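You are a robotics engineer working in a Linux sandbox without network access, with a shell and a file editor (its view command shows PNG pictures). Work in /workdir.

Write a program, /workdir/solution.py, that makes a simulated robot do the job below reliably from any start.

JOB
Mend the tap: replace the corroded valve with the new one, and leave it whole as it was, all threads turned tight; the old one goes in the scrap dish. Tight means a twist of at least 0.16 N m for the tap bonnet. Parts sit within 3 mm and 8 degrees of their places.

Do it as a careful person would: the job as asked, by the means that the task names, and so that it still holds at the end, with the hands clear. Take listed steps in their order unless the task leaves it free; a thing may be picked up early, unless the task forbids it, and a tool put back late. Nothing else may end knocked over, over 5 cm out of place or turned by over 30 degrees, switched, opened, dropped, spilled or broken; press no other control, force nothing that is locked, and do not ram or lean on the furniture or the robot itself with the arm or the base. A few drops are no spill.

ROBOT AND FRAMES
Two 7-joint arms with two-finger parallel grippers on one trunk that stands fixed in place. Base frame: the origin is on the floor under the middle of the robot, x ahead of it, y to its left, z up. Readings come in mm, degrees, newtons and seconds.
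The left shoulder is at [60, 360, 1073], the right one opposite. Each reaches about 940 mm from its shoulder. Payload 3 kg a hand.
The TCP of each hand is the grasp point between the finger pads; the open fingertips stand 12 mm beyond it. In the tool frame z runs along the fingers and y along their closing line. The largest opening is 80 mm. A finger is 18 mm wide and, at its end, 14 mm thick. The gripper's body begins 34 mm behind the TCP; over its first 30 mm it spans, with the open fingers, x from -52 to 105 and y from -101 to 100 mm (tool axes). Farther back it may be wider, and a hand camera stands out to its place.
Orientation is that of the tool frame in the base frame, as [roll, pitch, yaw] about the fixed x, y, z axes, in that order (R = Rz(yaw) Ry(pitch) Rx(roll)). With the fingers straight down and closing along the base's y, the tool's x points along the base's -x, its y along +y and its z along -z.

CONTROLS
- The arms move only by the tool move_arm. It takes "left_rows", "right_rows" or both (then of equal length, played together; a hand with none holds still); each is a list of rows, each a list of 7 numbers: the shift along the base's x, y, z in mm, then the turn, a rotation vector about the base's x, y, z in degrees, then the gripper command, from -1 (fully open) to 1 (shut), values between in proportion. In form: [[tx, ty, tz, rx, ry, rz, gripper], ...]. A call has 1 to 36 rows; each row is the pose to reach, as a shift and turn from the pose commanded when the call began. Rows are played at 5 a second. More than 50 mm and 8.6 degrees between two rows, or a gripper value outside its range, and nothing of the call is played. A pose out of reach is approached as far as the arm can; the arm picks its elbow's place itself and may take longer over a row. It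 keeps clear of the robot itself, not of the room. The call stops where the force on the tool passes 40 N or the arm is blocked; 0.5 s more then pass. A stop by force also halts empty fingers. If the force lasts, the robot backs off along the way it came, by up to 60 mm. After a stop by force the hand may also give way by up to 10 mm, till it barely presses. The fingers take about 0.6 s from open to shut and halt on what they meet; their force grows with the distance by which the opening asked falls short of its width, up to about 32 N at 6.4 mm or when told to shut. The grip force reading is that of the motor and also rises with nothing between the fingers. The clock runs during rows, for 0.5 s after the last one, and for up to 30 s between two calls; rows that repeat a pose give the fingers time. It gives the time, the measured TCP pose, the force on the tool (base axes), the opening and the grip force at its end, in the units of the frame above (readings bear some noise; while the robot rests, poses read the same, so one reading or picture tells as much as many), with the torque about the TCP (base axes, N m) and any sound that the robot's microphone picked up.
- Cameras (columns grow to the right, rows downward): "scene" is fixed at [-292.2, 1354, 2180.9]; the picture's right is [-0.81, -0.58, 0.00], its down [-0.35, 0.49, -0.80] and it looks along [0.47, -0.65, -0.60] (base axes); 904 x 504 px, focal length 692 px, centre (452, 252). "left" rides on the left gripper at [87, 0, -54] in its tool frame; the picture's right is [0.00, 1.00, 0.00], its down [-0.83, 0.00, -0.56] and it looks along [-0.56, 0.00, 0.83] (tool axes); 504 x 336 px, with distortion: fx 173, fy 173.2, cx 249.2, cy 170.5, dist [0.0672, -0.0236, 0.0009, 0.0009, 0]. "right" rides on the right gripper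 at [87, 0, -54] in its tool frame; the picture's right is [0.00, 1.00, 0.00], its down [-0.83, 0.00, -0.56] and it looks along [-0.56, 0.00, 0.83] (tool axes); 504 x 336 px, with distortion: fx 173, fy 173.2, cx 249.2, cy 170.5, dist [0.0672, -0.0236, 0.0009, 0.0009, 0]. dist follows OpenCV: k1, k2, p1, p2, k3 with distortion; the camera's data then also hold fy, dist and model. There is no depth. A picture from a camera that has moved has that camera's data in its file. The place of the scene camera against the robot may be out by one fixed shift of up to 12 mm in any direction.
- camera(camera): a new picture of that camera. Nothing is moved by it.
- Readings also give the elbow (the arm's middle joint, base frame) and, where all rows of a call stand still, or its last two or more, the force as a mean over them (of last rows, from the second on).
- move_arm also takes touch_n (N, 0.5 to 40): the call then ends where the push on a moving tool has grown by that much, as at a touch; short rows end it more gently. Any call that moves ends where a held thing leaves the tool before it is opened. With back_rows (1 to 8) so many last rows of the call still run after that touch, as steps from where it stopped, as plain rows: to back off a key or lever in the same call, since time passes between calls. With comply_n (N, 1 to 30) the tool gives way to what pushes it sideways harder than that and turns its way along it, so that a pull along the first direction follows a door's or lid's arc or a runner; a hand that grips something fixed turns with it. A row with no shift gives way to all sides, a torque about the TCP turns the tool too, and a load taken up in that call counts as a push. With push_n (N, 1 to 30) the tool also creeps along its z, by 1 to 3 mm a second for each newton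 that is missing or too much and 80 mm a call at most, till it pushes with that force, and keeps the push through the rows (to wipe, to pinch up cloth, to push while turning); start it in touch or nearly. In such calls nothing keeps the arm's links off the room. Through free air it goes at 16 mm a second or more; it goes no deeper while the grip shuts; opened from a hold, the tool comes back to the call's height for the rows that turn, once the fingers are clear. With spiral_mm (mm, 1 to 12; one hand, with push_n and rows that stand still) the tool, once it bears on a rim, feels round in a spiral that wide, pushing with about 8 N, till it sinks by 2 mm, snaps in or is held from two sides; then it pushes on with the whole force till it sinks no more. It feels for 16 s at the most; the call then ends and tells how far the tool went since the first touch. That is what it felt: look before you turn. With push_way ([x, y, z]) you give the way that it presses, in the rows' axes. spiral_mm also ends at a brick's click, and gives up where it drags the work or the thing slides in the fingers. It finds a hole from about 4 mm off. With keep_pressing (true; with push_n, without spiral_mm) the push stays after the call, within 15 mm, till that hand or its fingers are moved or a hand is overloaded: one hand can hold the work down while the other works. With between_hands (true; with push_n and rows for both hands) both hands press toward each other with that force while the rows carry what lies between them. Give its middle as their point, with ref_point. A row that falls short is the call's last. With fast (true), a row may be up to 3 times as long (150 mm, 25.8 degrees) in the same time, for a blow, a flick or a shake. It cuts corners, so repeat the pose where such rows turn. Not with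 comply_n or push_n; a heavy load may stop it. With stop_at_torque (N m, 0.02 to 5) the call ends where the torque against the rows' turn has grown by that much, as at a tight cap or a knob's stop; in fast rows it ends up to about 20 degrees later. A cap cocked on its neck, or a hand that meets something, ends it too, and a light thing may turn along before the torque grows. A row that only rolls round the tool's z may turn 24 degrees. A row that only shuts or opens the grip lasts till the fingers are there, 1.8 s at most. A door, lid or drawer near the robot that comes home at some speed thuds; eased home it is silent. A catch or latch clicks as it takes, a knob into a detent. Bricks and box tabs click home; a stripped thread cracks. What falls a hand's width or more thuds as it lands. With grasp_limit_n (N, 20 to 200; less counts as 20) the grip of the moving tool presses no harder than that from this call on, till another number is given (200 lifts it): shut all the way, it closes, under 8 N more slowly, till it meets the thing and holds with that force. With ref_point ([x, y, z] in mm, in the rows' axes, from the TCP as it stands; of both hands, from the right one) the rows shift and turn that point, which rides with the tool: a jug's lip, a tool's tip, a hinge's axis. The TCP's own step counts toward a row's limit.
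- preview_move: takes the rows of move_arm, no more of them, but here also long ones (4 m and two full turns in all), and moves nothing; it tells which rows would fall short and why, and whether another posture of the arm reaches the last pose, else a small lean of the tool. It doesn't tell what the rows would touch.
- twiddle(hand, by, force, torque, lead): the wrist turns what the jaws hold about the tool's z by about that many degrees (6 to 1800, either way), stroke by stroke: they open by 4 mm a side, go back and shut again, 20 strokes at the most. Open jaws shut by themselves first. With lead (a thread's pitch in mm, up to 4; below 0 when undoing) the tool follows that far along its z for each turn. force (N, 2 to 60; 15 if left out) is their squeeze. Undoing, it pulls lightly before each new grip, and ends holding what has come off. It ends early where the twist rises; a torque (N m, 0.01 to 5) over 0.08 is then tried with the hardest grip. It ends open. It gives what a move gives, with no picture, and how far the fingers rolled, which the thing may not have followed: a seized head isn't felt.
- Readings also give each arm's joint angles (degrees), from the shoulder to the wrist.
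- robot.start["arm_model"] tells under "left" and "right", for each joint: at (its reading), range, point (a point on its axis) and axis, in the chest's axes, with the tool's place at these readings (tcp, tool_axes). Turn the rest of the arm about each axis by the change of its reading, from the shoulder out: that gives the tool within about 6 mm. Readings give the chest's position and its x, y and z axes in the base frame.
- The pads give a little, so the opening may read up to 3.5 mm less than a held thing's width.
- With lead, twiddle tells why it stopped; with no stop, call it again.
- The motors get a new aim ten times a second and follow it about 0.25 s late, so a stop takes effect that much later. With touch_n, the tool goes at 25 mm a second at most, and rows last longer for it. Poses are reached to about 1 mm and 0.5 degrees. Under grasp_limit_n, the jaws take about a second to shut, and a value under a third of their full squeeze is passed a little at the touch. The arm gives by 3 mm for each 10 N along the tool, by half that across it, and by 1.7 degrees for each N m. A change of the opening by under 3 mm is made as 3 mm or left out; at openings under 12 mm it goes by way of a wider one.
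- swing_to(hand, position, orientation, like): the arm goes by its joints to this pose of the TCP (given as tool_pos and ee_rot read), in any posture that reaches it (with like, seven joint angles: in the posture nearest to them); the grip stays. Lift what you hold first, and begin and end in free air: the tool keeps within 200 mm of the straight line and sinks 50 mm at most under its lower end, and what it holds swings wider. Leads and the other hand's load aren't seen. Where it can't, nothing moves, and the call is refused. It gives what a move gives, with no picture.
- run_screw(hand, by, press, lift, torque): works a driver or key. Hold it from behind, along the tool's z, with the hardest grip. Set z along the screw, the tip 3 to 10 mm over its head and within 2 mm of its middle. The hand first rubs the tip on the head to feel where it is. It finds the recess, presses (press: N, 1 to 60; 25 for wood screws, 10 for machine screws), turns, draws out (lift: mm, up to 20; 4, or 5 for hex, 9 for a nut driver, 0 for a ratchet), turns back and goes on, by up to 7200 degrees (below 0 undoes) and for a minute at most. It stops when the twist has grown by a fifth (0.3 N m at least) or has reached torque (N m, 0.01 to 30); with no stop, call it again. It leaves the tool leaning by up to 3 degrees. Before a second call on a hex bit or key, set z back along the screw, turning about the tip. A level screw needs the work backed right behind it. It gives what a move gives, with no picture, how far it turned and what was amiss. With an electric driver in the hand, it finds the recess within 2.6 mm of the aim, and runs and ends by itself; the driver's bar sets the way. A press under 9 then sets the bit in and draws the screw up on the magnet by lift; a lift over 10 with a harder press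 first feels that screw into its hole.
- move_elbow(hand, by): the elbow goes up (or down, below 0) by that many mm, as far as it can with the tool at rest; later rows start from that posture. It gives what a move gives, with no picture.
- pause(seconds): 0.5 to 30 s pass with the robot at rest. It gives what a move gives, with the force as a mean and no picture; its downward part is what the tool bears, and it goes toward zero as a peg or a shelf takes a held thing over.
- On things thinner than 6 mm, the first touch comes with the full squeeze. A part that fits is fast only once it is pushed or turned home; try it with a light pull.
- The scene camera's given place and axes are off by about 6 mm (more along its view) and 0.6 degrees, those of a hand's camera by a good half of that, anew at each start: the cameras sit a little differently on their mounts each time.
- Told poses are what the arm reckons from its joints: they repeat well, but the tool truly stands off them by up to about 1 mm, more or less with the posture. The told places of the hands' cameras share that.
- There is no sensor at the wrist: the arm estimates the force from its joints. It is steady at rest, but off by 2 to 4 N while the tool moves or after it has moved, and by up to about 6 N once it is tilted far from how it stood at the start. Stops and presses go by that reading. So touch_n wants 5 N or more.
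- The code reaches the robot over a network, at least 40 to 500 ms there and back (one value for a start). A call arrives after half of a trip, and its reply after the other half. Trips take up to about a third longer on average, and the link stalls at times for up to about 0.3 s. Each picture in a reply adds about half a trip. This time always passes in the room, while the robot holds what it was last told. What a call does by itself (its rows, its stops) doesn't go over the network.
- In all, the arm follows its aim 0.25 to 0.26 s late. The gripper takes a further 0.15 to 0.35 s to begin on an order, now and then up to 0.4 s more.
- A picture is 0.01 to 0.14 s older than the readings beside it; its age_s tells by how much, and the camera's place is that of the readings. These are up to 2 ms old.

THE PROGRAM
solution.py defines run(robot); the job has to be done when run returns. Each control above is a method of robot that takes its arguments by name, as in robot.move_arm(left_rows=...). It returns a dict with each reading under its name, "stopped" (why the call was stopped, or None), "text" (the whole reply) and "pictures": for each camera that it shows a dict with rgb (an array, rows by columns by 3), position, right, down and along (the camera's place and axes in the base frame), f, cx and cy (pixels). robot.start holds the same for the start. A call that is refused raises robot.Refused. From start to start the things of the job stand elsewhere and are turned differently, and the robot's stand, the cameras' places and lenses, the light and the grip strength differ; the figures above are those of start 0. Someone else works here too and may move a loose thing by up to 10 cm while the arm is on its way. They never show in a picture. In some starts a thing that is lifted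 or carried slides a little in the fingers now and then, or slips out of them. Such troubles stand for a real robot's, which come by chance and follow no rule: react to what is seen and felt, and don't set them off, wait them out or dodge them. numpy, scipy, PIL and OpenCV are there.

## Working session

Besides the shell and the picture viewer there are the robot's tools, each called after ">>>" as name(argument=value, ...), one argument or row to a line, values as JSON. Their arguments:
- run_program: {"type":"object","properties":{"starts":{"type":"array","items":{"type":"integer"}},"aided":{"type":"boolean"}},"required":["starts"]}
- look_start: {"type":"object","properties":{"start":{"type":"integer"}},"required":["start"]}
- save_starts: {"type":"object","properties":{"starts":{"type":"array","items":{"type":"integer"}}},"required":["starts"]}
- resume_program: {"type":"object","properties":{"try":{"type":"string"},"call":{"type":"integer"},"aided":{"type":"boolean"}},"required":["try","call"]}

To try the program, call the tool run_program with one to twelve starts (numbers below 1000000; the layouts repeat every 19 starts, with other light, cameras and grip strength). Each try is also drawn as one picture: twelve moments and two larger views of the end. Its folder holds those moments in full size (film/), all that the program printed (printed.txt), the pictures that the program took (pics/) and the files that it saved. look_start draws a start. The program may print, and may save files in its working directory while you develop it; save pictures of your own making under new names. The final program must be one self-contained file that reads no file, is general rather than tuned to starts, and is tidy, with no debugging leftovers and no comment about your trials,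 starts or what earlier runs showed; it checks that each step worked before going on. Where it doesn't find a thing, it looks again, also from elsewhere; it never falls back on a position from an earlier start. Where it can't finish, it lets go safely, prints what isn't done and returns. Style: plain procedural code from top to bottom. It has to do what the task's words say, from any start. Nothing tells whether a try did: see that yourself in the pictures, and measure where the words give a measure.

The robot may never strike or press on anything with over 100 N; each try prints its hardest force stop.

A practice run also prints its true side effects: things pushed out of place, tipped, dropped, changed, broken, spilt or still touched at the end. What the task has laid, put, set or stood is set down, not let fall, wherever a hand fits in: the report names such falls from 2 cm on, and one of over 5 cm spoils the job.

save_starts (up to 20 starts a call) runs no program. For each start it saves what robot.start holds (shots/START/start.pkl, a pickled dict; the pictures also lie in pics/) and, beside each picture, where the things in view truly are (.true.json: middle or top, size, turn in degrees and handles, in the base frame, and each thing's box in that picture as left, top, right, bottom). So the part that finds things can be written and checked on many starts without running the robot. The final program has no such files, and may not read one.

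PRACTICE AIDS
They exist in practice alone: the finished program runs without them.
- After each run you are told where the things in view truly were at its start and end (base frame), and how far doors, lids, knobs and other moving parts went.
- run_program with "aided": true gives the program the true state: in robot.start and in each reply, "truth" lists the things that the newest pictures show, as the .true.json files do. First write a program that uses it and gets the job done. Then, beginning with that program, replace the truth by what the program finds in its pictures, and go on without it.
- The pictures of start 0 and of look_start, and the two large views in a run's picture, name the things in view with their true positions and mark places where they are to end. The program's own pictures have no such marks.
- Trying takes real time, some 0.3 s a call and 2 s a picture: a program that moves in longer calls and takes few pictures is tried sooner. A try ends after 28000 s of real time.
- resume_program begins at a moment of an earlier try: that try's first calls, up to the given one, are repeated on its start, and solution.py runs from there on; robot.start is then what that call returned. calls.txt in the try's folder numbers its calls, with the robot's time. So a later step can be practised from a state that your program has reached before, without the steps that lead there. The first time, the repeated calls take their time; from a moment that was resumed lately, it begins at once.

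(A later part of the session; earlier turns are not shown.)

```bash
cd /workdir; cat src/4_job.py
```

```text
# ---------------------------------------------------------------- finding

def look_over(xy, height, yaw):
    """Take a view of a spot from about this height and yaw; None if the hand can't get there."""
    options = box((0, 40, 80, 120), (0, 40, 80, 160), (0, -30, 30, -60, 60), (0, 20))
    plans = [[[*xy - back * heading(yaw + aside), height + up, yaw + aside, tilt]] for back, up, aside, tilt in options]
    best, spare = choose(plans, abs(options) @ [0.04, 0.04, 0.08, 0.1], now.gap)
    if spare < 0:
        return None
    travel(plans[best][0], settle=2)
    return top_view(picture())


def notice_moves(view, but):
    """Follow the other things that someone has moved."""
    for thing in THINGS:
        if thing is not but and thing.place is not None:
            quality, place = find(thing, [view])
            if quality > 0.75 and 30 < np.linalg.norm(place[:2] - thing.place[:2]) < 130:
                thing.place[:2] = place[:2]


def locate(thing):
    """Look at a thing where it should be, or else search the table, until views from two sides agree on its place."""
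    if not now.held:
        jaws(80)
    fallen = thing.fell_at is not None
    last = thing.fell_at if thing.place is None else thing.place[:2]
    lookouts = [(*last, yaw) for yaw in (-90, 0, 60)] if last is not None else []
    lookouts += LOOKOUTS
    sides = itertools.cycle(np.roll((15, -55, 60, -20, -100), -len(now.tried)))
    views, enough = [], 0.75 if thing is DISH else 0.55
    for _ in range(30):
        guess, thing.place = thing.place, None
        if guess is not None:
            view = look_over(guess[:2], 150 if thing is DISH else guess[2] + thing.height / 2 + 75, next(sides))
        elif lookouts:
            x, y, yaw = lookouts.pop(0)
            view = look_over(np.array([x, y]), 190, yaw)
        else:
            break
        quality, place = find(thing, [view], fallen) if view else (0, None)
        if quality < enough:
            continue
        thing.place = place
        notice_moves(view, thing)
        if views:
            quality, place = find(thing, [view, views[-1]], fallen)
            if quality > enough:
                thing.place = place
                return place
        if guess is not None:
            views.append(view)
    raise Stuck(f'the {thing.name} is not to be found')


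def feel_top(pose, highest, lowest, gap=0):
    """The height at which the fingertips meet what is under a pose, or None if they meet nothing."""
    travel(raised(pose, highest + FINGERTIPS + 5 - pose[2]))
    jaws(gap)
    touched = lower(lowest + FINGERTIPS)
    top = measured()[2] - FINGERTIPS
    move(raised(here(), 8))
    return top if touched else None


def over_seat(thing):
    """How far a part stands over its seat on the tap, or None if it isn't there."""
    top = thing.seat + thing.height
    felt = feel_top(np.zeros(5), top + (12 if thing is BONNET else 22), top - 6, 14 if thing is BUSH else 0)
    return None if felt is None else felt - top


def find_tap():
    """Set the frame to the tap, by pictures and then by a touch on its handle; give the pictures."""
    now.frame, now.mount = np.zeros(4), np.zeros(6)
    move(raised(here(), max(1080 - here()[2], 0)))
    taken, stands = now.robot.start['pictures']['left'], list(STANDS)
    while not spot_tap(taken):
        if not stands:
            raise Stuck('the tap is not to be found')
        move([*stands.pop(0), 1080, 0, -20], settle=2)
        taken = picture()
    pictures = []
    for pose in ([-60, 0, 340, 0, -20], [0, 0, 240, 0, 0], [0, 0, 170, 45, 0], [0, 0, 170, 0, 0], [0, 0, 170, -90, 0]):
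        move(pose, settle=3)
        pictures.append(picture())
        count = calibrate(pictures)
    if count < 10:
        raise Stuck('the tap is not seen well enough')
    move([0, 0, 170, -90, 0])
    jaws(0)
    if not lower(TIGHT_TOP):
        raise Stuck('the handle is not felt where it is seen')
    now.frame[2] += measured()[2] - FINGERTIPS - TIGHT_TOP
    move(raised(here(), 15))
    calibrate(pictures, felt=True)
    return pictures


def survey():
    """Find the tap, the table round it, the dish and the new valve."""
    views = [top_view(taken) for taken in find_tap()]
    map_table(views)
    for thing in (DISH, NEW_VALVE):
        quality, place = max((find(thing, [view]) for view in views), key=lambda fit: fit[0])
        thing.place = place if quality > 0.75 else locate(thing)


# ---------------------------------------------------------------- handling

def opening_for(thing, width):
    return 70 if thing is BONNET else min(width + 22, 80)


def shut_at(pose, opening):
    """Come down to a pose with open jaws and shut them; tell the width of what they hold."""
    jaws(opening)
    if np.linalg.norm((here() - pose)[:3]) > 6:
        travel(raised(pose, 35))
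        if lower(pose[2], 4):
            if measured()[2] > pose[2] + 12:
                raise Mishap('the fingers met something on their way down')
            pose = raised(pose, max(measured()[2] + 1.5 - pose[2], 0))
    move(pose, settle=1)
    return jaws(0) + 0.5


def grip(thing, pose, width):
    """Shut the jaws on a thing, and check by its width that they have it."""
    if abs(shut_at(pose, opening_for(thing, width)) - width) > 3:
        raise Mishap(f'the jaws did not close on the {thing.name}')


def centre(thing, first, last):
    """Grip a standing part from two sides in turn, which brings it onto the hand's axis."""
    grip(thing, first, 52 if thing is BONNET else thing.width)
    grip(thing, last, thing.width)


def comes_loose():
    """Whether what the jaws hold follows a light pull."""
    before = measured()[2]
    return not move(raised(here(), 8), 2, touch_n=12) and measured()[2] > before + 3


def let_go(thing):
    jaws(opening_for(thing, reading('finger_gap')))
    move(raised(here(), 30))


def pose_over(spot, ground, yaw, tilt):
    """The pose at which the held thing rests on a spot."""
    points = now.load @ attitude([0, 0, 0, yaw, tilt]).as_matrix().T
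    return [*spot - points[:, :2].mean(0), ground - points[:, 2].min(), yaw, tilt]


def set_down(pose):
    """Carry the held thing to a pose, lower it until it rests, and let go."""
    thing = now.held
    carry(raised(pose, 35))
    middle = attitude(pose).apply(now.load.mean(0))[:2] + pose[:2]
    if not lower(pose[2] - 25):
        raise Mishap(f'the {thing.name} did not come to rest')
    thing.place, thing.fell_at = np.array([*middle, thing.height / 2, pose[3] + 90, 0]), None
    let_go(thing)


def spot_costs(thing, spots):
    """How badly spots suit a thing: far from the tap, near the table's edge, near other things or behind the dish."""
    def crowding(points, spot, space):
        return np.maximum(space - np.linalg.norm(points - spot[:2], axis=1), 0) / 20

    others = [other.place for other in THINGS if other is not thing and other.place is not None] + [(0, -60), (0, 60)]
    costs = sum(crowding(spots, other, 250 if thing is BONNET else 160) for other in others)
    if DISH.place is not None:
        costs += crowding(spots / 2, DISH.place, 160)
    return costs + np.linalg.norm(spots, axis=1) / 60 + np.maximum(130 - inland(spots), 0) / 8


def put_aside(way=0):
    """Set the held thing down where the hand can turn over it; if it will lie, with its foot about this way."""
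    thing = now.held
    x, y, z = attitude([0, 0, 0, 0, now.level]).apply(now.foot)
    wish = thing.yaw if abs(z) > 0.8 else way - np.degrees(np.arctan2(y, x))
    options = box(range(-220, 61, 25), range(-335, 341, 25), range(-180, 91, 30))
    options = options[inland(options[:, :2]) > 45]
    rests = {yaw: pose_over(np.zeros(2), 0, yaw, now.level) for yaw in set(options[:, 2])}
    plans = [[np.add(rests[yaw], [x, y, 0, 0, 0]), *([x, y, thing.hold, turn, 0] for turn in (-90, -45, 0))]
             for x, y, yaw in options]
    costs = spot_costs(thing, options[:, :2]) + abs((options[:, 2] - wish + 180) % 360 - 180) / 15
    best, spare = choose(plans, costs, 70, [thing])
    if spare < -20:
        raise Stuck(f'there is no free spot for the {thing.name}')
    set_down(plans[best][0])


def grasps(thing):
    """The ways to take a thing as it lies: place on its axis, width, yaw, skew, tilt that would right it, cost."""
    yaw, pitch = thing.place[3:]
    if pitch < 25:
        yaws = (yaw + 90, yaw - 90) if thing is BONNET else range(0, 360, 15)
        return [(thing.hold + up - 9, thing.width, other, 0, 0, up / 2) for up in (0, 3, 7) for other in yaws]
    if pitch > 155:
        return [(*thing.waist, other, 0, swing, 0) for other in range(0, 360, 30) for swing in (-90, 90)]
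    return [grasp for skew in (0, -15, 15, -30, 30, -45, 45) for side in (-1, 1)
            for grasp in ((*thing.waist, yaw + 90 - 90 * side, skew, side * pitch, abs(skew) / 3),
                          (thing.height / 2, thing.height, yaw + 90 * side, skew / 3, 0, 4 + abs(skew) / 3))]


def plan_pick(thing, grasp, tilt, slack, aside):
    """Work out a grasp with this tilt, slack in the opening and shift along the fingers' width."""
    along, width, yaw, skew, swing, cost = grasp
    yaw = (yaw + skew + 225) % 360 - 225
    point = thing.place[:3] + spin(*thing.place[3:]).apply([0, 0, along - thing.height / 2])
    point[:2] += aside * heading(yaw)
    tilt = np.clip(tilt, *tilt_range(max(point[2] + 3, 15)))
    fingers = attitude([0, 0, 0, yaw, tilt]).apply([0, 0, 1])
    tips = -FINGERTIPS * fingers[2] + FINGER_WIDTH / 2 * np.hypot(*fingers[:2])
    x, y, z = point - 6 * fingers
    z = max(z, max(corners_of(thing, thing.place)[:, 2].min(), 0) + tips + 1)
    done = np.clip(tilt + swing, *tilt_range(along + 2)) - tilt
    rights = swing and abs(swing - done) < 22 and thing is not OLD_VALVE
    cost += abs(swing - done) / 10 if rights else 14 + abs(tilt) / 10
    cost += abs(yaw + 20) / 60 - slack / 2 + 1.5 * abs(aside)
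    cost += sum(5 + 5 * (abs(tried[4] - tilt) < 15) for tried in now.tried if abs(tried[3] - yaw) < 25)
    opening = min(width + slack + FINGER_WIDTH * np.tan(np.radians(abs(skew))), 80)
    return SimpleNamespace(pose=[x, y, z, yaw, tilt], width=width, opening=opening, swing=done * rights, cost=cost)


def pick_up(thing):
    """Take a thing from where there is room for the hand, if it can be so as to stand it up."""
    options = itertools.product(grasps(thing), (0, 10, -10, 20, -20, 40, -35, -55), (22, 10), (0, -4, 4))
    picks = [plan_pick(thing, *option) for option in options]
    best, spare = choose([[pick.pose] for pick in picks], [pick.cost for pick in picks],
                         [pick.opening for pick in picks], [thing])
    now.tried.append(here() if best is None else picks[best].pose)
    if spare < -40:
        raise Mishap(f'the hand cannot get at the {thing.name}')
    pick = picks[best]
    width = shut_at(pick.pose, pick.opening)
    if width < 4:
        raise Mishap(f'the jaws did not close on the {thing.name}')
    if width > pick.width + 2 and in_dish(thing.place, 20):
        raise Mishap(f'the jaws may have caught the dish with the {thing.name}')
    hold(thing, thing.place, pick.swing if abs(width - pick.width) < 3 else 0)
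    if not comes_loose():
        thing.fell_at = here()[:2]
        let_go(thing)
        raise Mishap(f'the {thing.name} does not come loose')
    now.tried.clear()


def feel_bush(pose):
    """Tell the pitch of the bush by touch, since pictures hardly show on which end it stands."""
    top = feel_top(pose, 28, BUSH.height - 6)
    if top is None:
        raise Mishap('the guide bush is not felt where it is seen')
    if top > BUSH.height + 2.5:
        return 90
    return 180 * (shut_at(raised(pose, 5), 46) < 20)


def undo_thread(height):
    """Turn the gripped bonnet back by half turns until it gives to a light pull, and hold it."""
    for _ in range(14):
        if comes_loose():
            now.stack = BONNET.under
            return hold(BONNET, [0, 0, here()[2] - BONNET.hold + BONNET.height / 2, here()[3] + 90, 0])
        move(raised(here(), height - here()[2]))
        grip(BONNET, [0, 0, height, -135, 0], BONNET.width)
        move([0, 0, height, 45, 0])
        height = min(height + PITCH / 2, BONNET.seat + BONNET.hold)
    raise Stuck('the bonnet does not come off')


def take_from_tap(thing):
    """Take hold of a part if it is felt on the tap; tell whether it was."""
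    rise = over_seat(thing) if thing.place is None else None
    if rise is not None and thing is BONNET:
        # A bonnet that has dropped onto the neck comes off only after it is turned in a little and back.
        height = thing.seat + thing.hold + rise
        shut_at([0, 0, height, 50, 0], opening_for(thing, thing.width))
        move([0, 0, height, 15, 0])
        move([0, 0, height, 55, 0])
        undo_thread(height)
    elif rise is not None:
        grip(thing, [0, 0, thing.seat + thing.hold + rise, 0, 0], thing.width)
        hold(thing, [0, 0, thing.seat + thing.height / 2 + rise, 0, 0])
    now.stack = thing.under
    return rise is not None


def fetch(thing):
    """Take a part off the table, upright and on the hand's axis; move it first if it lies badly for that."""
    for way in (0, 0, -45, 45) * 3:
        if now.held:
            put_aside(way)
        place = locate(thing)
        lasts = place[3] + np.arange(-450, 360, 180) if thing is BONNET else np.arange(-180, 91, 15)
        options = box(lasts, (-90, 90))
        plans = [[[*place[:2], thing.hold, yaw, 0] for yaw in np.linspace(last + by, last, 7)] for last, by in options]
        costs = abs(options[:, 0] - thing.yaw) / 30 + abs(options.sum(1) + 45) / 90
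        best, spare = choose(plans, costs, opening_for(thing, thing.width), [thing])
        free = spare > 5 and corners_of(thing, place)[:, 2].min() < 3
        if free and thing is BUSH:
            place[4] = feel_bush(plans[best][0])
        if free and place[4] < 25:
            centre(thing, plans[best][0], plans[best][-1])
            return hold(thing, place)
        pick_up(thing)
    raise Stuck(f'the {thing.name} cannot be taken straight')


def put_in(thing):
    """Lower the held part onto the tap, feeling round where it snags, and let go if it is in.

    A touch at any other height means that it has slid in the fingers or missed the tap."""
    for offset in [np.zeros(2)] + [1.2 * heading(thing.yaw + way) for way in (180, 0, 240, 60, 120, 300)]:
        move(raised(here(), 4))
        move([*offset, *here()[2:]], settle=3)
        lower(thing.seat + thing.hold - 5, 2)
        foot = measured()[2] - thing.hold
        if not thing.snags[0] < foot < thing.snags[1]:
            break
    if not thing.seat - 3 < foot < thing.caught:
        raise Mishap(f'the {thing.name} did not go in')
    let_go(thing)


# ---------------------------------------------------------------- the job

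def unscrew_bonnet():
    """Undo the tight bonnet; the jaws draw the hand onto the middle of its handle, which tells the tap's axis."""
    height = TIGHT_TOP - BONNET.height + BONNET.hold
    grip(BONNET, [0, 0, height, -90, 0], BONNET.width)
    x = measured()[0]
    move([0, 0, height, 0, 0], settle=3)
    now.frame[:3] = to_base([x, measured()[1], 0])
    move([0, 0, height, 45, 0])
    undo_thread(height + PITCH * 135 / 360)


def clear_away(thing):
    """Stand a part of the tap on the table."""
    if not now.held and not take_from_tap(thing):
        locate(thing)
        pick_up(thing)
    put_aside()


def scrap_old_valve():
    """Set the corroded valve in the dish, and see that it is there. If it fell in, try to set it down anew."""
    locate(DISH)
    if not now.held and not take_from_tap(OLD_VALVE):
        if in_dish(locate(OLD_VALVE)) and (OLD_VALVE.fell_at is None or len(now.tried) > 2):
            return now.tried.clear()
        pick_up(OLD_VALVE)
    options = box((0, -20, 20), (0, -12, 12), range(-90, 31, 15), (0, 10, 20, 30))
    plans = [[pose_over(DISH.place[:2] + spin(DISH.place[3]).apply([x, y, 0])[:2], DISH_FLOOR, yaw, tilt)]
             for x, y, yaw, tilt in options]
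    best, spare = choose(plans, abs(options - [0, 0, -20, 0]) @ [0.1, 0.15, 0.02, 0.2], 30)
    if spare < -40:
        put_aside()
        raise Mishap('the scrap dish is out of reach')
    set_down(plans[best][0])
    locate(DISH)
    if not in_dish(locate(OLD_VALVE)):
        raise Mishap('the corroded valve is not in the dish')


def fit(thing):
    """Put a part from the table onto the tap, and see that it is down on its seat."""
    rise = None if now.held or thing.place is not None else over_seat(thing)
    if rise is None:
        fetch(thing)
        carry([0, 0, thing.under + thing.hold + 15, thing.yaw, 0])
        put_in(thing)
        rise = over_seat(thing)
    for slack in (1.2, 2.5, 2.5):
        if rise is None:
            thing.fell_at = np.zeros(2)
            raise Mishap(f'the {thing.name} is not on the tap')
        if rise < slack:
            now.stack = max(now.stack, thing.seat + thing.height)
            return
        height = thing.seat + thing.hold + rise
        centre(thing, [0, 0, height, -90 - thing.yaw, 0], [0, 0, height, thing.yaw, 0])
        put_in(thing)
        rise = over_seat(thing)
    take_from_tap(thing)
    raise Mishap(f'the {thing.name} does not go down to its seat')


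def screw_down_bonnet():
    """Turn the bonnet until it stands firm against two more twists, and check that it is down."""
    thread = (BONNET.seat + BONNET.height - TIGHT_TOP) / PITCH * 360
    firm = 0
    for _ in range(22):
        yaw = (BONNET.yaw - now.turned + 120) % 180 - 120
        height = BONNET.seat + BONNET.hold - PITCH * min(now.turned + 90, thread) / 360
        if shut_at([0, 0, height, yaw, 0], opening_for(BONNET, BONNET.width)) < BONNET.width - 3:
            raise Mishap('the jaws did not close on the bonnet')
        flat = min(reading('finger_gap'), BONNET.width + 0.5)
        end = yaw - 8 if firm else -135
        brisk = np.clip(thread - 50 - now.turned, 0, yaw - end)
        met = (move([0, 0, height, yaw - brisk, 0], stop_at_torque=TWIST)
               or move([0, 0, height, end, 0], turn=2, stop_at_torque=TWIST))

        # A handle that doesn't follow the hand pries the jaws apart.
        pried = np.degrees(np.arctan2(max(reading('finger_gap') - flat, 0), FINGER_WIDTH))
        stroke = yaw - here()[3] - pried
        now.turned += stroke
        firm = 1 + firm * (stroke < 4) if met or pried > 3 else 0
        if firm > 2:
            let_go(BONNET)
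            top = feel_top(np.zeros(5), now.stack, TIGHT_TOP - 6)
            if top is not None and top < TIGHT_TOP + 1.5:
                return
    raise Stuck('the bonnet does not come tight')


def attempt(step, *arguments):
    """Do a step; after a mishap, draw back and do it again from how things then are."""
    for tries in range(TRIES):
        try:
            if tries:
                draw_back(30)
            return step(*arguments)
        except Mishap as mishap:
            print(f'Mishap: {mishap}.')
    raise Stuck('too many mishaps')


def draw_back(by):
    """Free the fingers, unless they carry something, and raise the hand."""
    if not now.held:
        jaws(min(reading('finger_gap') + 22, 80))
    move(raised(here(), by), settle=3)
    if np.linalg.norm((measured() - here())[:3]) > 1:
        start_from_reading()


def use_hand(hand):
    now.hand, now.gap, now.aim = hand, 80, np.zeros(5)
    start_from_reading()


def park_right_hand():
    use_hand('right')
    move(raised(here(), max(1100 - here()[2], 0)))
    move([380, -480, 1150, 0, 0])
    use_hand('left')


def run(robot):
    now.robot, now.reply, now.held, now.wood = robot, robot.start, None, None
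    now.frame, now.mount, now.stack = np.zeros(4), np.zeros(6), TIGHT_TOP
    now.floor, now.tried, now.turned = np.zeros((len(MAP_X), len(MAP_Y)), bool), [], 0
    for thing in THINGS:
        thing.place = thing.fell_at = None
    steps = [('make room for the left arm', park_right_hand),
             ('find the tap, the dish and the new valve', survey),
             ('unscrew the bonnet', unscrew_bonnet),
             ('take off the bonnet', clear_away, BONNET),
             ('take out the guide bush', clear_away, BUSH),
             ('put the corroded valve in the dish', scrap_old_valve),
             ('put in the new valve', fit, NEW_VALVE),
             ('put back the guide bush', fit, BUSH),
             ('put on the bonnet', fit, BONNET),
             ('screw the bonnet tight', screw_down_bonnet)]
    try:
        while steps:
            attempt(*steps[0][1:])
            steps.pop(0)
        print('The tap is mended.')
    except Exception as trouble:
        print(f'Stopped: {trouble}. Not done: {"; ".join(step[0] for step in steps)}.')
    with contextlib.suppress(Stuck, robot.Refused):
        if now.held:
            put_aside()
    with contextlib.suppress(Stuck, robot.Refused):
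        if now.held:
            lower(0)
            let_go(now.held)
        draw_back(100)
```

```bash
cd /workdir; grep -n "#23 " runs/044_start252/trace.txt | cut -c1-900; grep -l "passed its limit" runs/0{33,35,37,41,44}_*/trace.txt; grep -n "Mishap" -B14 -A4 runs/044_start252/trace.txt | cut -c1-200 | head -90
```

```text
49:  36.7     #23 [-0.3 -0.5 129.7 45.2 -0.2] e g11.7 F[0.0 -2.6 -1.2] T-0.07 stopped in row 4 (left hand): the force on the tool passed i stops so far: 1, the hardest at 40 N | stopped in row 4 (left hand): the force on the tool passed its limit at 40 N (the readings are from after the stop); the commanded pose is now the measured one
runs/044_start252/trace.txt
170- 150.7    > over_seat guide bush
171- 150.7     > feel_top [0.0 0.0 0.0 0.0 0.0] 112 84 14
172- 151.6      #95 [-20.6 315.3 129.2 -90.0 0.0] e[-0.6 0.3 0.2] g70.5 F[-1.1 -1.0 -2.3] T-0.20  stops so far: 1, the hardest at 40 N
173- 154.6      #96 [0.1 0.6 128.8 0.4 0.0] e[0.1 0.6 -0.2] g70.5 F[-0.1 -1.6 -0.5] T-0.08  stops so far: 1, the hardest at 40 N
174- 155.9      #97 [0.1 -0.3 129.1 0.3 -0.0] e[0.1 -0.3 0.1] g13.8 F[1.2 -2.5 0.4] T0.04  stops so far: 1, the hardest at 40 N
175- 159.2      #98 [-0.2 -0.0 101.6 0.2 0.0] e g13.8 F[-0.8 -1.7 0.9] T0.18 stopped in row 14 (left hand): the force on the tool changed stops so far: 1, the hardest at 40 N | stopped in row 14 (left
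176- 160.0      #99 [-0.4 -0.0 109.9 0.2 0.0] e[-0.4 -0.0 0.3] g13.8 F[-0.6 -3.3 -1.2] T-0.07  stops so far: 1, the hardest at 40 N
177- 160.0     < feel_top  = 89.60 (0.0s)
178- 160.0    < over_seat  = -0.40 (0.0s)
179- 160.0    > grip guide bush (0 0 92.10 0 0) 24
180- 160.0     > shut_at (0 0 92.10 0 0) 46
181- 161.1      #100 [-0.4 -0.0 110.0 0.2 0.0] e[-0.4 -0.0 0.4] g45.8 F[-0.8 -3.5 -1.1] T-0.06  stops so far: 1, the hardest at 40 N
182- 161.9      #101 [-0.4 0.2 127.4 0.2 0.1] e[-0.4 0.2 0.3] g45.8 F[0.5 -2.0 -2.9] T-0.18  stops so far: 1, the hardest at 40 N
183- 163.2      #102 [-0.7 0.1 120.3 0.3 -0.0] e g45.8 F[-0.9 -1.6 -0.7] T-0.01 stopped in row 3 (left hand): the force on the tool changed  stops so far: 1, the hardest at 40 N | stopped in row 3 (le
184: 163.2     ! shut_at Mishap('the fingers met something on their way down')
185: 163.2    ! grip Mishap('the fingers met something on their way down')
186: 163.2   ! take_from_tap Mishap('the fingers met something on their way down')
187: 163.2  ! clear_away Mishap('the fingers met something on their way down')
188- 163.2  > draw_back 30
189- 164.3   #103 [-0.5 0.0 120.3 0.2 0.0] e[-0.5 -0.0 0.0] g67.9 F[-0.7 -1.6 -0.4] T-0.02  stops so far: 1, the hardest at 40 N
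190- 165.7   #104 [-0.3 0.3 150.5 0.3 -0.0] e[-0.3 0.3 0.2] g67.9 F[0.0 -2.3 -1.1] T-0.04  stops so far: 1, the hardest at 40 N
191- 165.7  > clear_away guide bush
--
336- 263.6      < shut_at  = 8.80 (0.0s)
337- 263.6     > grip new valve (-39.72 -130.48 36 -30.00 0) 8
338- 263.6      > shut_at (-39.72 -130.48 36 -30.00 0) 30
339- 264.6       #182 [-40.2 -130.5 35.9 -120.0 -0.1] e[-0.5 0.0 -0.1] g30.4 F[-0.9 -1.1 0.1] T0.01  stops so far: 1, the hardest at 40 N
340- 266.4       #183 [-39.7 -130.2 35.9 -29.7 -0.0] e[0.0 0.3 -0.1] g30.4 F[-0.4 -2.2 -1.2] T-0.10  stops so far: 1, the hardest at 40 N
341- 267.5       #184 [-39.7 -130.2 35.7 -29.8 0.0] e[0.0 0.3 -0.3] g8.3 F[0.0 -1.8 -1.5] T-0.09  stops so far: 1, the hardest at 40 N
342- 267.5      < shut_at  = 8.80 (0.0s)
343- 268.5   #185 [-39.7 -129.9 56.2 -29.8 0.0] e[0.0 0.6 -0.7] g8.3 F[1.9 -0.6 0.8] T-0.08  stops so far: 1, the hardest at 40 N
344- 270.4   #186 [-60.6 0.4 128.8 0.1 -0.3] e[-0.6 0.4 -0.2] g8.3 F[0.4 -2.7 0.3] T-0.08  stops so far: 1, the hardest at 40 N
345- 271.6   #187 [-0.0 -0.0 129.3 -0.0 0.0] e[-0.0 -0.0 0.3] g8.3 F[-2.2 -1.8 0.6] T-0.05  stops so far: 1, the hardest at 40 N
346- 271.6   > put_in new valve
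347- 272.4    #188 [-0.6 0.5 133.0 -0.0 0.0] e[-0.6 0.5 -0.0] g8.3 F[-1.5 -4.4 -1.4] T-0.22  stops so far: 1, the hardest at 40 N
348- 273.5    #189 [-0.6 0.4 133.0 -0.0 0.0] e[-0.6 0.4 -0.0] g8.3 F[-1.5 -4.3 -1.6] T-0.24  stops so far: 1, the hardest at 40 N
349- 275.3    #190 [-0.6 0.3 124.4 -0.0 0.0] e g8.3 F[0.1 -2.0 1.3] T-0.07 stopped in row 6 (left hand): the force on the tool changed  stops so far: 1, the hardest at 40 N | stopped in row 6 (left ha
350: 275.3   ! put_in Mishap('the new valve did not go in')
351: 275.3  ! fit Mishap('the new valve did not go in')
352- 275.3  > draw_back 30
353- 276.8   #191 [-0.2 0.4 154.3 -0.0 0.0] e[-0.2 0.4 -0.1] g8.3 F[0.4 -2.2 0.1] T-0.20  stops so far: 1, the hardest at 40 N
354- 276.8  > fit new valve
355- 276.8   > fetch new valve
```

```bash
cd /workdir; cat src/2_see.py
```

```text
# ---------------------------------------------------------------- pictures

def camera_of(picture, mount=None):
    """Place and axes of a hand camera in the base frame, corrected for how it sits on its mount."""
    mount = now.mount if mount is None else mount
    axes = np.array([picture['right'], picture['down'], picture['along']], float)
    return (picture['position'] + mount[:3] @ axes,
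            Rotation.from_rotvec(mount[3:], degrees=True).as_matrix().T @ axes)


def project(picture, points, mount=None):
    """Pixels of points in the base frame."""
    origin, axes = camera_of(picture, mount)
    local = (points - origin) @ axes.T
    depth = np.maximum(local[..., 2], 1e-3)
    x, y = local[..., 0] / depth, local[..., 1] / depth
    k1, k2, p1, p2, k3 = picture['dist']
    r2 = np.minimum(x * x + y * y, 3.2)
    scale = 1 + r2 * (k1 + r2 * (k2 + r2 * k3))
    x, y = (x * scale + 2 * p1 * x * y + p2 * (r2 + 2 * x * x),
            y * scale + 2 * p2 * x * y + p1 * (r2 + 2 * y * y))
    return np.stack([picture['f'] * x + picture['cx'], picture['fy'] * y + picture['cy']], -1)


def sample(image, pixels):
    pixels = np.clip(pixels, -10, 10000).astype(np.float32)
    return cv2.remap(image, pixels[..., 0], pixels[..., 1], cv2.INTER_LINEAR)


def unhidden(picture):
    """1 where the picture isn't taken up by the hand, else 0."""
    rows, columns = np.indices(picture['rgb'].shape[:2])
    below, aside = rows - picture['cy'], abs(columns - picture['cx'])
    return ((below < 32) | (below < 115) & (aside < 52) & picture.get('open', True)).astype(np.float32)


def tap_guesses(picture):
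    """The frames [x, y, z, yaw] that look most like the tap's plate in a picture."""
    blue = np.log(picture['rgb'][..., 2].astype(np.float32) + 25)
    red = np.log(picture['rgb'][..., 0].astype(np.float32) + 25)
    spots = cv2.GaussianBlur(blue, (0, 0), 1) - cv2.GaussianBlur(blue, (0, 0), 2.2)
    spots *= unhidden(picture)
    peaks = np.argwhere((spots == ndimage.maximum_filter(spots, 5)) & (spots > 0.02))
    peaks = peaks[np.argsort(-spots[tuple(peaks.T)])[:250], ::-1].astype(float)
    if len(peaks) < 2:
        return []
    matrix = np.array([[picture['f'], 0, picture['cx']], [0, picture['fy'], picture['cy']], [0, 0, 1]])
    origin, axes = camera_of(picture)
    flat = cv2.undistortPoints(peaks[:, None], matrix, np.array(picture['dist'], float))[:, 0]
    rays = np.c_[flat, np.ones(len(flat))] @ axes
    rays = rays[rays[:, 2] < -0.5]
    rays /= -rays[:, 2:]

    # Any two spots may be the bolts at the ends of a long side: their distance then gives the height.
    first, second = np.nonzero(~np.eye(len(rays), dtype=bool))
    along = rays[second] - rays[first]
    depth = (BOLTS[1, 1] - BOLTS[0, 1]) / np.linalg.norm(along, axis=1)
    table = origin[2] - depth - BOLTS[0, 2]
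    keep = (table > TABLE_RANGE[0]) & (table < TABLE_RANGE[1]) & (along[:, 1] > 0)
    if not keep.any():
        return []
    y = np.tile(along[keep] / np.linalg.norm(along[keep], axis=1)[:, None], (2, 1))
    x = np.cross(y, [0, 0, 1])
    corners = np.tile(origin + rays[first[keep]] * depth[keep, None], (2, 1))
    sides = np.repeat(BOLTS[[0, 2], 0], keep.sum())[:, None]
    middles = corners - sides * x - BOLTS[0, 1] * y - [0, 0, BOLTS[0, 2]]

    def at(image, points):
        points = (middles[:, None] + points[:, :1] * x[:, None] + points[:, 1:2] * y[:, None]
                  + points[:, 2:] * [0, 0, 1])
        return sample(image, project(picture, points))

    def stronger(image, points, others, by):
        return np.clip((at(image, points) - at(image, others)) / by, 0, 1)

    long, short = box((-1, 1), (-70, -50, -30, -10, 10, 30, 50, 70), (10,)), box((-15, 0, 15), (-1, 1), (10,))
    rim = np.vstack([long * [31, 1, 1], short * [1, 90, 1]])
    outside = np.vstack([long * [47, 1, 1], short * [1, 106, 1]])
    pipe = box((0,), (-55, -40, -25, 0, 25), (58,))
    edge = stronger(red, outside, rim, 0.4).mean(1)
    bolts = np.minimum(stronger(blue, BOLTS[:4], BOLTS[:4] * [1, 0.86, 1], 0.3),
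                       stronger(blue, BOLTS[:4], BOLTS[:4] * [0.55, 1, 1], 0.3)).mean(1)
    block = np.clip(at(ndimage.maximum_filter(spots, 3), BOLTS[4:]) / 0.08, 0, 1).mean(1)
    brass = np.clip((at(red - blue, pipe) - np.median(at(red - blue, outside), axis=1)[:, None]) / 0.3, 0, 1).mean(1)
    scores = 0.4 * edge + 0.3 * bolts + 0.15 * block + 0.15 * brass
    return [np.array([*middles[k], np.degrees(np.arctan2(x[k, 1], x[k, 0]))])
            for k in np.argsort(-scores)[:6] if scores[k] > 0.55]


def find_bolt(picture, number, reach):
    """The pixel of a bolt that lies within reach of where it should, or None."""
    radius, cell = BOLT_RADII[number], 0.5
    inner = np.arange(-radius - 3, radius + 3 + cell / 2, cell)
    outer = inner[0] - reach + cell * np.arange(len(inner) + round(2 * reach / cell))
    pixels = project(picture, to_base(BOLTS[number] + box(outer, outer, (0,)))).reshape(len(outer), -1, 2)
    if sample(unhidden(picture), pixels).min() < 1:
        return None
    distance = np.hypot(*np.meshgrid(inner, inner))
    disc = np.clip((radius - distance) / 2 + 0.5, 0, 1).astype(np.float32)
    match = cv2.matchTemplate(sample(picture['rgb'][..., 2].astype(np.float32), pixels), disc,
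                              cv2.TM_CCOEFF_NORMED, mask=(distance <= radius + 3).astype(np.float32))
    match = np.nan_to_num(match, posinf=0, neginf=0)
    i, j = np.unravel_index(match.argmax(), match.shape)
    if min(i, j) == 0 or max(i, j) == len(match) - 1 or match[i, j] < 0.8:
        return None
    peak = [k + (c - a) / 2 / max(2 * b - a - c, 1e-6)
            for k, (a, b, c) in ((i, match[i - 1:i + 2, j]), (j, match[i, j - 1:j + 2]))]
    return project(picture, to_base(BOLTS[number] + [peak[0] * cell - reach, peak[1] * cell - reach, 0]))


def calibrate(pictures, felt=False):
    """Fit the tap's frame and the camera's mount to the bolts; tell how many bolts fit.

    With felt, the height of the frame is known by touch and stays."""
    for reach in (10, 5, 3):
        found = [(picture, number, find_bolt(picture, number, reach))
                 for picture in pictures for number in range(len(BOLTS))]
        found = [bolt for bolt in found if bolt[2] is not None]
        if len(found) < 3:
            return 0
        start = np.r_[now.frame, np.zeros(6)]
        weights = [0, 0, 10 if felt else 0, 0] + [0.08] * 3 + [0.7] * 3

        def errors(guess):
            points = to_base(BOLTS, guess[:4])
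            return np.concatenate([project(picture, points[number], guess[4:]) - pixel
                                   for picture, number, pixel in found] + [weights * (guess - start)])

        fit = optimize.least_squares(errors, np.r_[now.frame, now.mount], loss='soft_l1', f_scale=0.5)
        now.frame, now.mount = fit.x[:4], fit.x[4:]
    return int((np.linalg.norm(fit.fun[:-10].reshape(-1, 2), axis=1) < 1.5).sum())


def spot_tap(picture):
    """Set the frame to the tap, if the picture shows it with at least four of its bolts."""
    best = 3, now.frame
    for frame in tap_guesses(picture):
        now.frame, now.mount = frame, np.zeros(6)
        count = calibrate([picture])
        if count > best[0]:
            best = count, now.frame
    now.frame, now.mount = best[1], np.zeros(6)
    return best[0] > 3


def top_view(picture):
    """A picture as it falls on the table's map: where it shows wood or paper, and how much of each colour."""
    logs = np.log(cv2.GaussianBlur(picture['rgb'].astype(np.float32), (0, 0), 0.7) + 6)
    x, y, z = np.broadcast_arrays(MAP_X[:, None], MAP_Y, 0)
    pixels = project(picture, to_base(np.stack([x, y, z], -1)))
    seen = sample(unhidden(picture), pixels) > 0.99
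    tones = sample(logs @ np.float32([[1, 1, 1], [0, -1, 0], [0, 0, -1]]), pixels)

    # Colours are judged against the lit wood in front of the tap and the grey of its plate.
    if now.wood is None:
        bare = tones[seen & (abs(x + 100) < 50) & (abs(y - 50) < 300)]
        now.wood = np.median(bare[bare[:, 0] >= np.median(bare[:, 0])], axis=0)
        now.neutral = min(np.median(tones[(abs(x + 29) < 5) & (abs(y + 15) < 55), 2]) - now.wood[2], -0.15)
    light, red, warm = np.moveaxis(tones - now.wood, -1, 0)
    paper = warm < 0.8 * now.neutral

    # Glare makes the wood paler and shade makes it warmer, so things are also set against the wood near them.
    warm = warm + 0.3 * np.maximum(light, -1.2)
    wood = seen & (abs(warm) < 0.2) & (red + 0.1 * light < 0.13) & (light > -1.2) & ~paper
    weight = wood.astype(np.float32)
    warm, light = (image - cv2.blur(image * weight, (61, 61)) / (cv2.blur(weight, (61, 61)) + 0.02)
                   for image in (warm, light))
    grey = np.clip((0.3 * np.maximum(light - 0.4, 0) - warm - 0.07) / 0.1, 0, 1)
    black = np.clip((-0.7 * light - warm - 0.7) / 0.4, 0, 1)

    # Flat brass may mirror a lamp, so small bright patches that touch brass count as brass too.
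    brass = np.clip((warm - 0.1) / 0.2, 0, 1)
    glint = np.clip((ndimage.white_tophat(np.maximum(light, 0), 19) - 0.1) / 0.1, 0, 1)
    brass = np.maximum(brass, glint * ndimage.maximum_filter(brass, 15))
    view = SimpleNamespace(
        eye=from_base(camera_of(picture)[0]), seen=seen, wood=wood, paper=paper, brass=brass,
        green=np.clip((-red - 0.3) / 0.2, 0, 1), grey=grey, black=black, dark=np.maximum(grey, black))

    # The plate is glossy and its bolts are bright, so it takes more to count as white there.
    gloss = np.zeros(seen.shape, np.uint8)
    paint(gloss, MAP_CORNER, cast(view, TAP[0][1]))
    for bolt in BOLTS:
        paint(gloss, MAP_CORNER, cast(view, bolt + drum(6, 0, 0)), 3)
    view.white = grey * np.clip((light + 0.5 - 0.45 * gloss) / 0.4, 0, 1)
    return view


def cast(view, points):
    """Where points appear on the table, seen from the camera."""
    return view.eye[:2] + (points[:, :2] - view.eye[:2]) * view.eye[2] / np.maximum(view.eye[2] - points[:, 2:], 10)


def paint(mask, corner, outline, value=1):
    """Fill the hull of an outline on a piece of the map that begins at this corner."""
    hull = cv2.convexHull(np.round((outline - corner)[:, ::-1] * 16).astype(np.int32))
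    cv2.fillConvexPoly(mask, hull, value, shift=4)


def in_sight(view, thing=None):
    """The cells of the map that a view shows, without the floor and what known things cover.

    A thing that is looked for still shows in front of those of another colour."""
    colour = thing and thing.pieces[0][0]
    alike, other = np.zeros((2, *view.seen.shape), np.uint8)
    for tone, corners in obstacles([thing]):
        if tone != 'grey' or colour in (tone, None):
            paint(alike if colour in (tone, None) else other, MAP_CORNER, cast(view, corners))
    if thing:
        other[getattr(view, colour) > 0.5] = 0
    if thing is BUSH:
        labels, _ = ndimage.label((view.white > 0.5) | (MAP_X[:, None] >= now.wall))
        alike[labels == labels[-1, 0]] = 1
        if DISH.place is not None:
            paint(alike, MAP_CORNER, cast(view, corners_of(DISH, DISH.place)))
    return view.seen & ~now.floor & (cv2.dilate(alike, np.ones((9, 9), np.uint8)) == 0) & (other == 0)


def likeness(thing, place, view, sight):
    """How well a thing at this place accounts for the colours in and round its outline, 0 to 1."""
    pieces = sorted(placed(thing, place), key=lambda piece: -np.linalg.norm(piece[1].mean(0) - view.eye))
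    outlines = [cast(view, corners) for _, corners in pieces]
    rim = 12 if thing is DISH else 6
    low = np.floor(np.vstack(outlines).min(0)).astype(int) - rim - MAP_CORNER
    high = np.ceil(np.vstack(outlines).max(0)).astype(int) + rim + 1 - MAP_CORNER
    if (low < 0).any() or (high > sight.shape).any():
        return 0
    window = np.s_[low[0]:high[0], low[1]:high[1]]
    labels = np.zeros(high - low, np.uint8)
    for number, outline in enumerate(outlines):
        paint(labels, MAP_CORNER + low, outline, number + 1)
    inside = (labels > 0) & sight[window]
    around = (cv2.dilate(labels, np.ones((2 * rim + 1,) * 2, np.uint8)) > 0) & (labels == 0) & sight[window]
    hits = sum(getattr(view, colour)[window][inside & (labels == number + 1)].sum()
               for number, (colour, _) in enumerate(pieces))
    hidden = (labels > 0).sum() - inside.sum()
    return hits / (inside.sum() + 0.7 * hidden + getattr(view, thing.pieces[0][0])[window][around].sum())


def climb(score, place, steps):
    """The best score near a place, and where; what has a step of 0 stays."""
    moves = np.diag(steps)[np.flatnonzero(steps)]
    options = dict(initial_simplex=np.eye(len(moves) + 1, len(moves), -1), xatol=0.08, fatol=0.01)
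    fit = optimize.minimize(lambda x: -score(place + x @ moves), np.zeros(len(moves)),
                            method='Nelder-Mead', options=options)
    return -fit.fun, place + fit.x @ moves


def guesses(thing, eye, spot, heights, pitches):
    """Places at which the first piece of a thing would appear at this spot of the map."""
    offset = thing.height / 2 - thing.pieces[0][1][:, 2].mean()
    for z, pitch in itertools.product(heights, pitches):
        for yaw in range(0, 360, 30) if pitch else range(0, 180, 20) if thing in (BONNET, DISH) else (0,):
            axis = spin(yaw, pitch).apply([0, 0, offset])
            yield np.array([*spot + (eye[:2] - spot) * (z - axis[2]) / eye[2] + axis[:2], z, yaw, pitch])


def propped(place):
    """Whether the tap or the dish could hold a thing up at this place."""
    on_tap = (abs(place[:2]) < [55, 115]).all()
    return place[2] > 12 and (on_tap or in_dish(place, 20) and abs(place[4]) < 110)


def find(thing, views, fallen=False):
    """How well the views agree on a place for a thing, and that place. One that has fallen may lean on another."""
    sights = [in_sight(view, thing) for view in views]

    def score(place):
        return np.prod([likeness(thing, place, *pair) for pair in zip(views, sights)]) ** (1 / len(views))

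    colour, corners = thing.pieces[0]
    size, eye = int(np.ptp(corners[:, 1])), views[0].eye
    shown = (getattr(views[0], colour) * sights[0]).astype(np.float32)
    blobs = cv2.blur(shown, (size, size)) - cv2.blur(shown, (size * 2 + 15, size * 2 + 15))
    blobs[~now.table] = 0
    fits = []
    for _ in range(4):
        cell = np.array(np.unravel_index(blobs.argmax(), blobs.shape))
        if blobs[tuple(cell)] < 0.12:
            break
        cv2.circle(blobs, (int(cell[1]), int(cell[0])), size + 15, 0, -1)
        spot = cell + MAP_CORNER
        grounds = [DISH_FLOOR if in_dish(np.r_[spot, 0]) and thing is not DISH else 0]
        grounds += [PLATE_TOP] * (fallen and bool((abs(spot) < [65, 125]).all()))
        for ground, pitch in itertools.product(grounds, thing.rests):
            height = ground - corners_of(thing, [0, 0, 0, 0, pitch])[:, 2].min()
            starts = list(guesses(thing, eye, spot, [height], [pitch]))
            best = np.argmax([score(start) for start in starts])
            for start in starts[best % 3::3]:
                fits.append(climb(score, start, [4, 4, 0, 12 * (len(starts) > 1), 0]))
        if fallen:
            starts = guesses(thing, eye, spot, range(15, 111, 15), (0, 50, 90, 130))
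            for start in sorted(filter(propped, starts), key=score)[-3:]:
                quality, place = climb(score, start, [4, 4, 6, 15, 15])
                if propped(place):
                    fits.append((0.93 * quality, np.r_[place[:3], place[3] + 180 * (place[4] < 0), abs(place[4])]))
    fits = [fit for fit in fits if fit[0] and inland(fit[1][:2])]
    return max(fits, key=lambda fit: fit[0] - np.linalg.norm(fit[1][:2] - eye[:2]) / 1500, default=(0, None))


def map_table(views):
    """Note the table top, the floor beside it, and the foot of the leaflets that stand at its back."""
    def opened(mask, size):
        return cv2.morphologyEx(mask.astype(np.uint8), cv2.MORPH_OPEN, np.ones(size, np.uint8)) > 0

    sights = [in_sight(view) for view in views]
    wood = opened(np.any([view.wood & sight for view, sight in zip(views, sights)], 0), (9, 9))
    paper = opened(np.any([view.paper & sight for view, sight in zip(views, sights)], 0) & ~wood, (7, 7))
    paper[MAP_X < 40] = False

    # The dish is as pale as a leaflet, but narrower.
    labels, _ = ndimage.label(paper)
    widths = np.array([0] + [columns.stop - columns.start for _, columns in ndimage.find_objects(labels)])
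    paper = widths[labels] > 170
    paper[-1] = True
    now.wall = ndimage.grey_opening(ndimage.minimum_filter1d(MAP_X[paper.argmax(0)], 41), 201)
    ahead = MAP_X[:, None] < now.wall
    labels, _ = ndimage.label(wood & ahead)
    table = np.zeros(wood.shape, np.uint8)
    paint(table, 0, np.argwhere(labels == 1 + np.bincount(labels.ravel())[1:].argmax()))
    now.inland = ndimage.distance_transform_edt(np.pad(table, 1))[1:-1, 1:-1]
    now.table = (now.inland > 4) & ahead
    now.floor = ~now.table & (MAP_X[:, None] < now.wall - 10)


def inland(spots):
    """How far spots are from the table's edge; 0 if they aren't on its free part."""
    cells = tuple((spots - MAP_CORNER).astype(int).T)
    return now.inland[cells] * now.table[cells]
```

```bash
cd /workdir; cat dev/sm.py; cat dev/tail.py | head -90; for r in runs/0{33,35,37,41,44}_*; do grep -h Mishap $r/printed.txt | sed "s|^|$(basename $r) |"; done
```

```text
import sys,re,glob
for f in sorted(glob.glob(f'/workdir/runs/{sys.argv[1]}_*/trace.txt')):
    out=[]; stack=[]; cur=None
    for l in open(f):
        m=re.match(r' *([\d.]+) ( *)([>#<!])(.*)',l)
        if not m: continue
        t,d,k,r=float(m[1]),len(m[2]),m[3],m[4].strip()
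        if k=='>':
            stack=stack[:d]+[r]; n=r.split()[0]
            if n in('set_down','put_in'): out.append(' set' if n=='set_down' else ' put:'+r.split()[1][:3])
        elif k=='#' and 'stopped in row' in r and d and len(stack)>=d:
            n=stack[d-1].split()[0]; z=float(r.split('[')[1].split()[2])
            if n in('set_down','put_in'): out.append(' %.1f'%z)
            if 'screw_down' in n: out.append(' TQ yaw %s T%s'%(r.split('[')[1].split()[3],re.search(r' T(-?[\d.]+)',r)[1]))
            if 'left the tool' in r: out.append(' SLIP@%.0f'%t)
        elif k=='<' and r.startswith('feel_top'): out.append(' top%s'%r.split('=')[1].split()[0][:5])
        elif k=='!' and (not out or not out[-1].startswith(' !')): out.append(' !%.0f'%t)
    print(f.split('/')[-2][9:],''.join(out))


# ================================================================ development only
import sys as _sys, pickle as _pickle, traceback as _tb, time as _time
_LOG, _TRACE, _DEPTH = [], [], [0]
def _s(v):
    if isinstance(v, SimpleNamespace): return getattr(v, 'name', 'view')
    if isinstance(v, (float, np.floating)): return '%.2f' % v
    if isinstance(v, np.ndarray): return '[' + ' '.join('%.1f' % x for x in v.ravel()[:10]) + ']' if v.size <= 40 else 'arr'
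    if isinstance(v, (list, tuple)): return '(' + ' '.join(map(_s, v)) + ')' if len(v) < 8 else 'list%d' % len(v)
    if isinstance(v, dict): return 'dict'
    return getattr(v, '__name__', str(v))
def _t(text): _TRACE.append('%6.1f %s%s' % (now.reply['time'] if hasattr(now, 'reply') else 0, ' ' * _DEPTH[0], text))
def _wrap(name):
    f = globals()[name]
    def g(*a, **k):
        if name == 'find' and _sys._getframe(1).f_code.co_name == 'notice_moves': return f(*a, **k)
        quiet = name in _QUIET
        if not quiet: _t('> %s %s' % (name, ' '.join(map(_s, a))))
        _DEPTH[0] += 1
        t0 = _time.process_time()
        try:
            r = f(*a, **k)
        except Exception as e:
            _DEPTH[0] -= 1; _t('! %s %r' % (name, e)); raise
        _DEPTH[0] -= 1
        if quiet or r is not None: _t('< %s %s = %s (%.1fs)' % (name, ' '.join(map(_s, a)) if quiet else '', _s(r), _time.process_time() - t0))
        return r
    g.__name__ = name
    globals()[name] = g
_QUIET = ('find', 'choose', 'spot_tap')
_SKIP = ('plan_pick', 'spot_costs', 'opening_for', 'pose_over', 'grasps', 'notice_moves')
_FIRST = carry.__code__.co_firstlineno
for _n, _f in list(globals().items()):
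    if getattr(_f, '__code__', None) and not _n.startswith('_') and _n != 'run' and _n not in _SKIP and _f.__code__.co_filename == _s.__code__.co_filename and (_n in _QUIET or _f.__code__.co_firstlineno > _FIRST):
        _wrap(_n)
class _Proxy:
    def __init__(self, robot):
        self._r, self.start, self.Refused, self._n = robot, robot.start, robot.Refused, 0
    def __getattr__(self, name):
        def call(**k):
            r = getattr(self._r, name)(**k)
            self._n += 1
            if name == 'camera':
                state = {a: (dict(b) if isinstance(b, dict) else np.copy(b) if isinstance(b, np.ndarray) else b) for a, b in vars(now).items() if a in ('frame', 'mount', 'wood', 'neutral', 'stack', 'gap')}
                state['places'] = {t.name: None if t.place is None else t.place.copy() for t in THINGS}
                _LOG.append(('cam', dict(r, pose=now.reply, state=state, call=self._n)))
                tr = ['%s %s y%d t%d' % (t['name'], _s(from_base(t['centre'])), t['yaw'] - now.frame[3], t['tilt']) for t in r.get('truth') or [] if t['name'] in ('new valve', 'corroded valve', 'guide bush', 'tap bonnet', 'scrap dish') and 'centre' in t]
                _t('#%d CAM%d %s' % (self._n, sum(t == 'cam' for t, _ in _LOG) - 1, '; '.join(tr)))
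            elif name != 'preview_move':
                _LOG.append((name, r))
                old, now.reply = now.reply, r
                extra = [l for l in r['text'].split('\n') if l.strip() and not l.startswith(('left_', 'right_', 'chest', 'time', 'left joints', 'right joints'))]
                rows = k.get(now.hand + '_rows')
                m = measured()
                err = _s(np.array(reading('tool_pos')) - now.aim[:3] - rows[-1][:3]) if rows and not r['stopped'] else ''
                _t('#%d %s e%s g%.1f F%s T%.2f %s %s' % (self._n, _s(m), err, reading('finger_gap'), _s(np.array(reading('wrist_force'))), reading('torque')[2], (r['stopped'] or '')[:60], ' | '.join(extra)[:int(1e3)]))
            elif 'fall short' in r['text']:
                _t('#%d preview %s' % (self._n, r['text'][:150].replace('\n', ' ')))
            return r
        return call
_run = run
def run(robot):
    _LOG.append(('start', robot.start))
    try:
        _run(_Proxy(robot))
    except Exception:
        print(_tb.format_exc()[-900:])
    finally:
        _LOG.append(('maps', {a: getattr(now, a, None) for a in ('wall', 'table', 'floor', 'inland')}))
        _LOG[-1][1]['inland'] = None if _LOG[-1][1]['inland'] is None else _LOG[-1][1]['inland'].astype(np.float16)
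        _pickle.dump(_LOG, open('log.pkl', 'wb'))
        open('trace.txt', 'w').write('\n'.join(_TRACE) + '\n')
033_start205 Mishap: the bonnet slipped out of the fingers.
033_start206 Mishap: the guide bush is not felt where it is seen.
035_start213 Mishap: the new valve slipped out of the fingers.
035_start215 Mishap: the guide bush slipped out of the fingers.
035_start215 Mishap: the guide bush slipped out of the fingers.
035_start219 Mishap: the corroded valve slipped out of the fingers.
035_start219 Mishap: the new valve is not on the tap.
037_start223 Mishap: the corroded valve slipped out of the fingers.
037_start224 Mishap: the corroded valve slipped out of the fingers.
037_start225 Mishap: the guide bush is not felt where it is seen.
037_start228 Mishap: the corroded valve slipped out of the fingers.
037_start230 Mishap: the jaws did not close on the bonnet.
037_start231 Mishap: the new valve slipped out of the fingers.
041_start239 Mishap: the jaws did not close on the bonnet.
041_start242 Mishap: the new valve slipped out of the fingers.
044_start245 Mishap: the corroded valve slipped out of the fingers.
044_start245 Mishap: the bonnet slipped out of the fingers.
044_start247 Mishap: the corroded valve slipped out of the fingers.
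044_start249 Mishap: the corroded valve slipped out of the fingers.
044_start249 Mishap: the new valve slipped out of the fingers.
044_start249 Mishap: the bonnet slipped out of the fingers.
044_start250 Mishap: the new valve slipped out of the fingers.
044_start251 Mishap: the jaws did not close on the bonnet.
044_start252 Mishap: the fingers met something on their way down.
044_start252 Mishap: the new valve did not go in.
044_start255 Mishap: the guide bush is not felt where it is seen.
```

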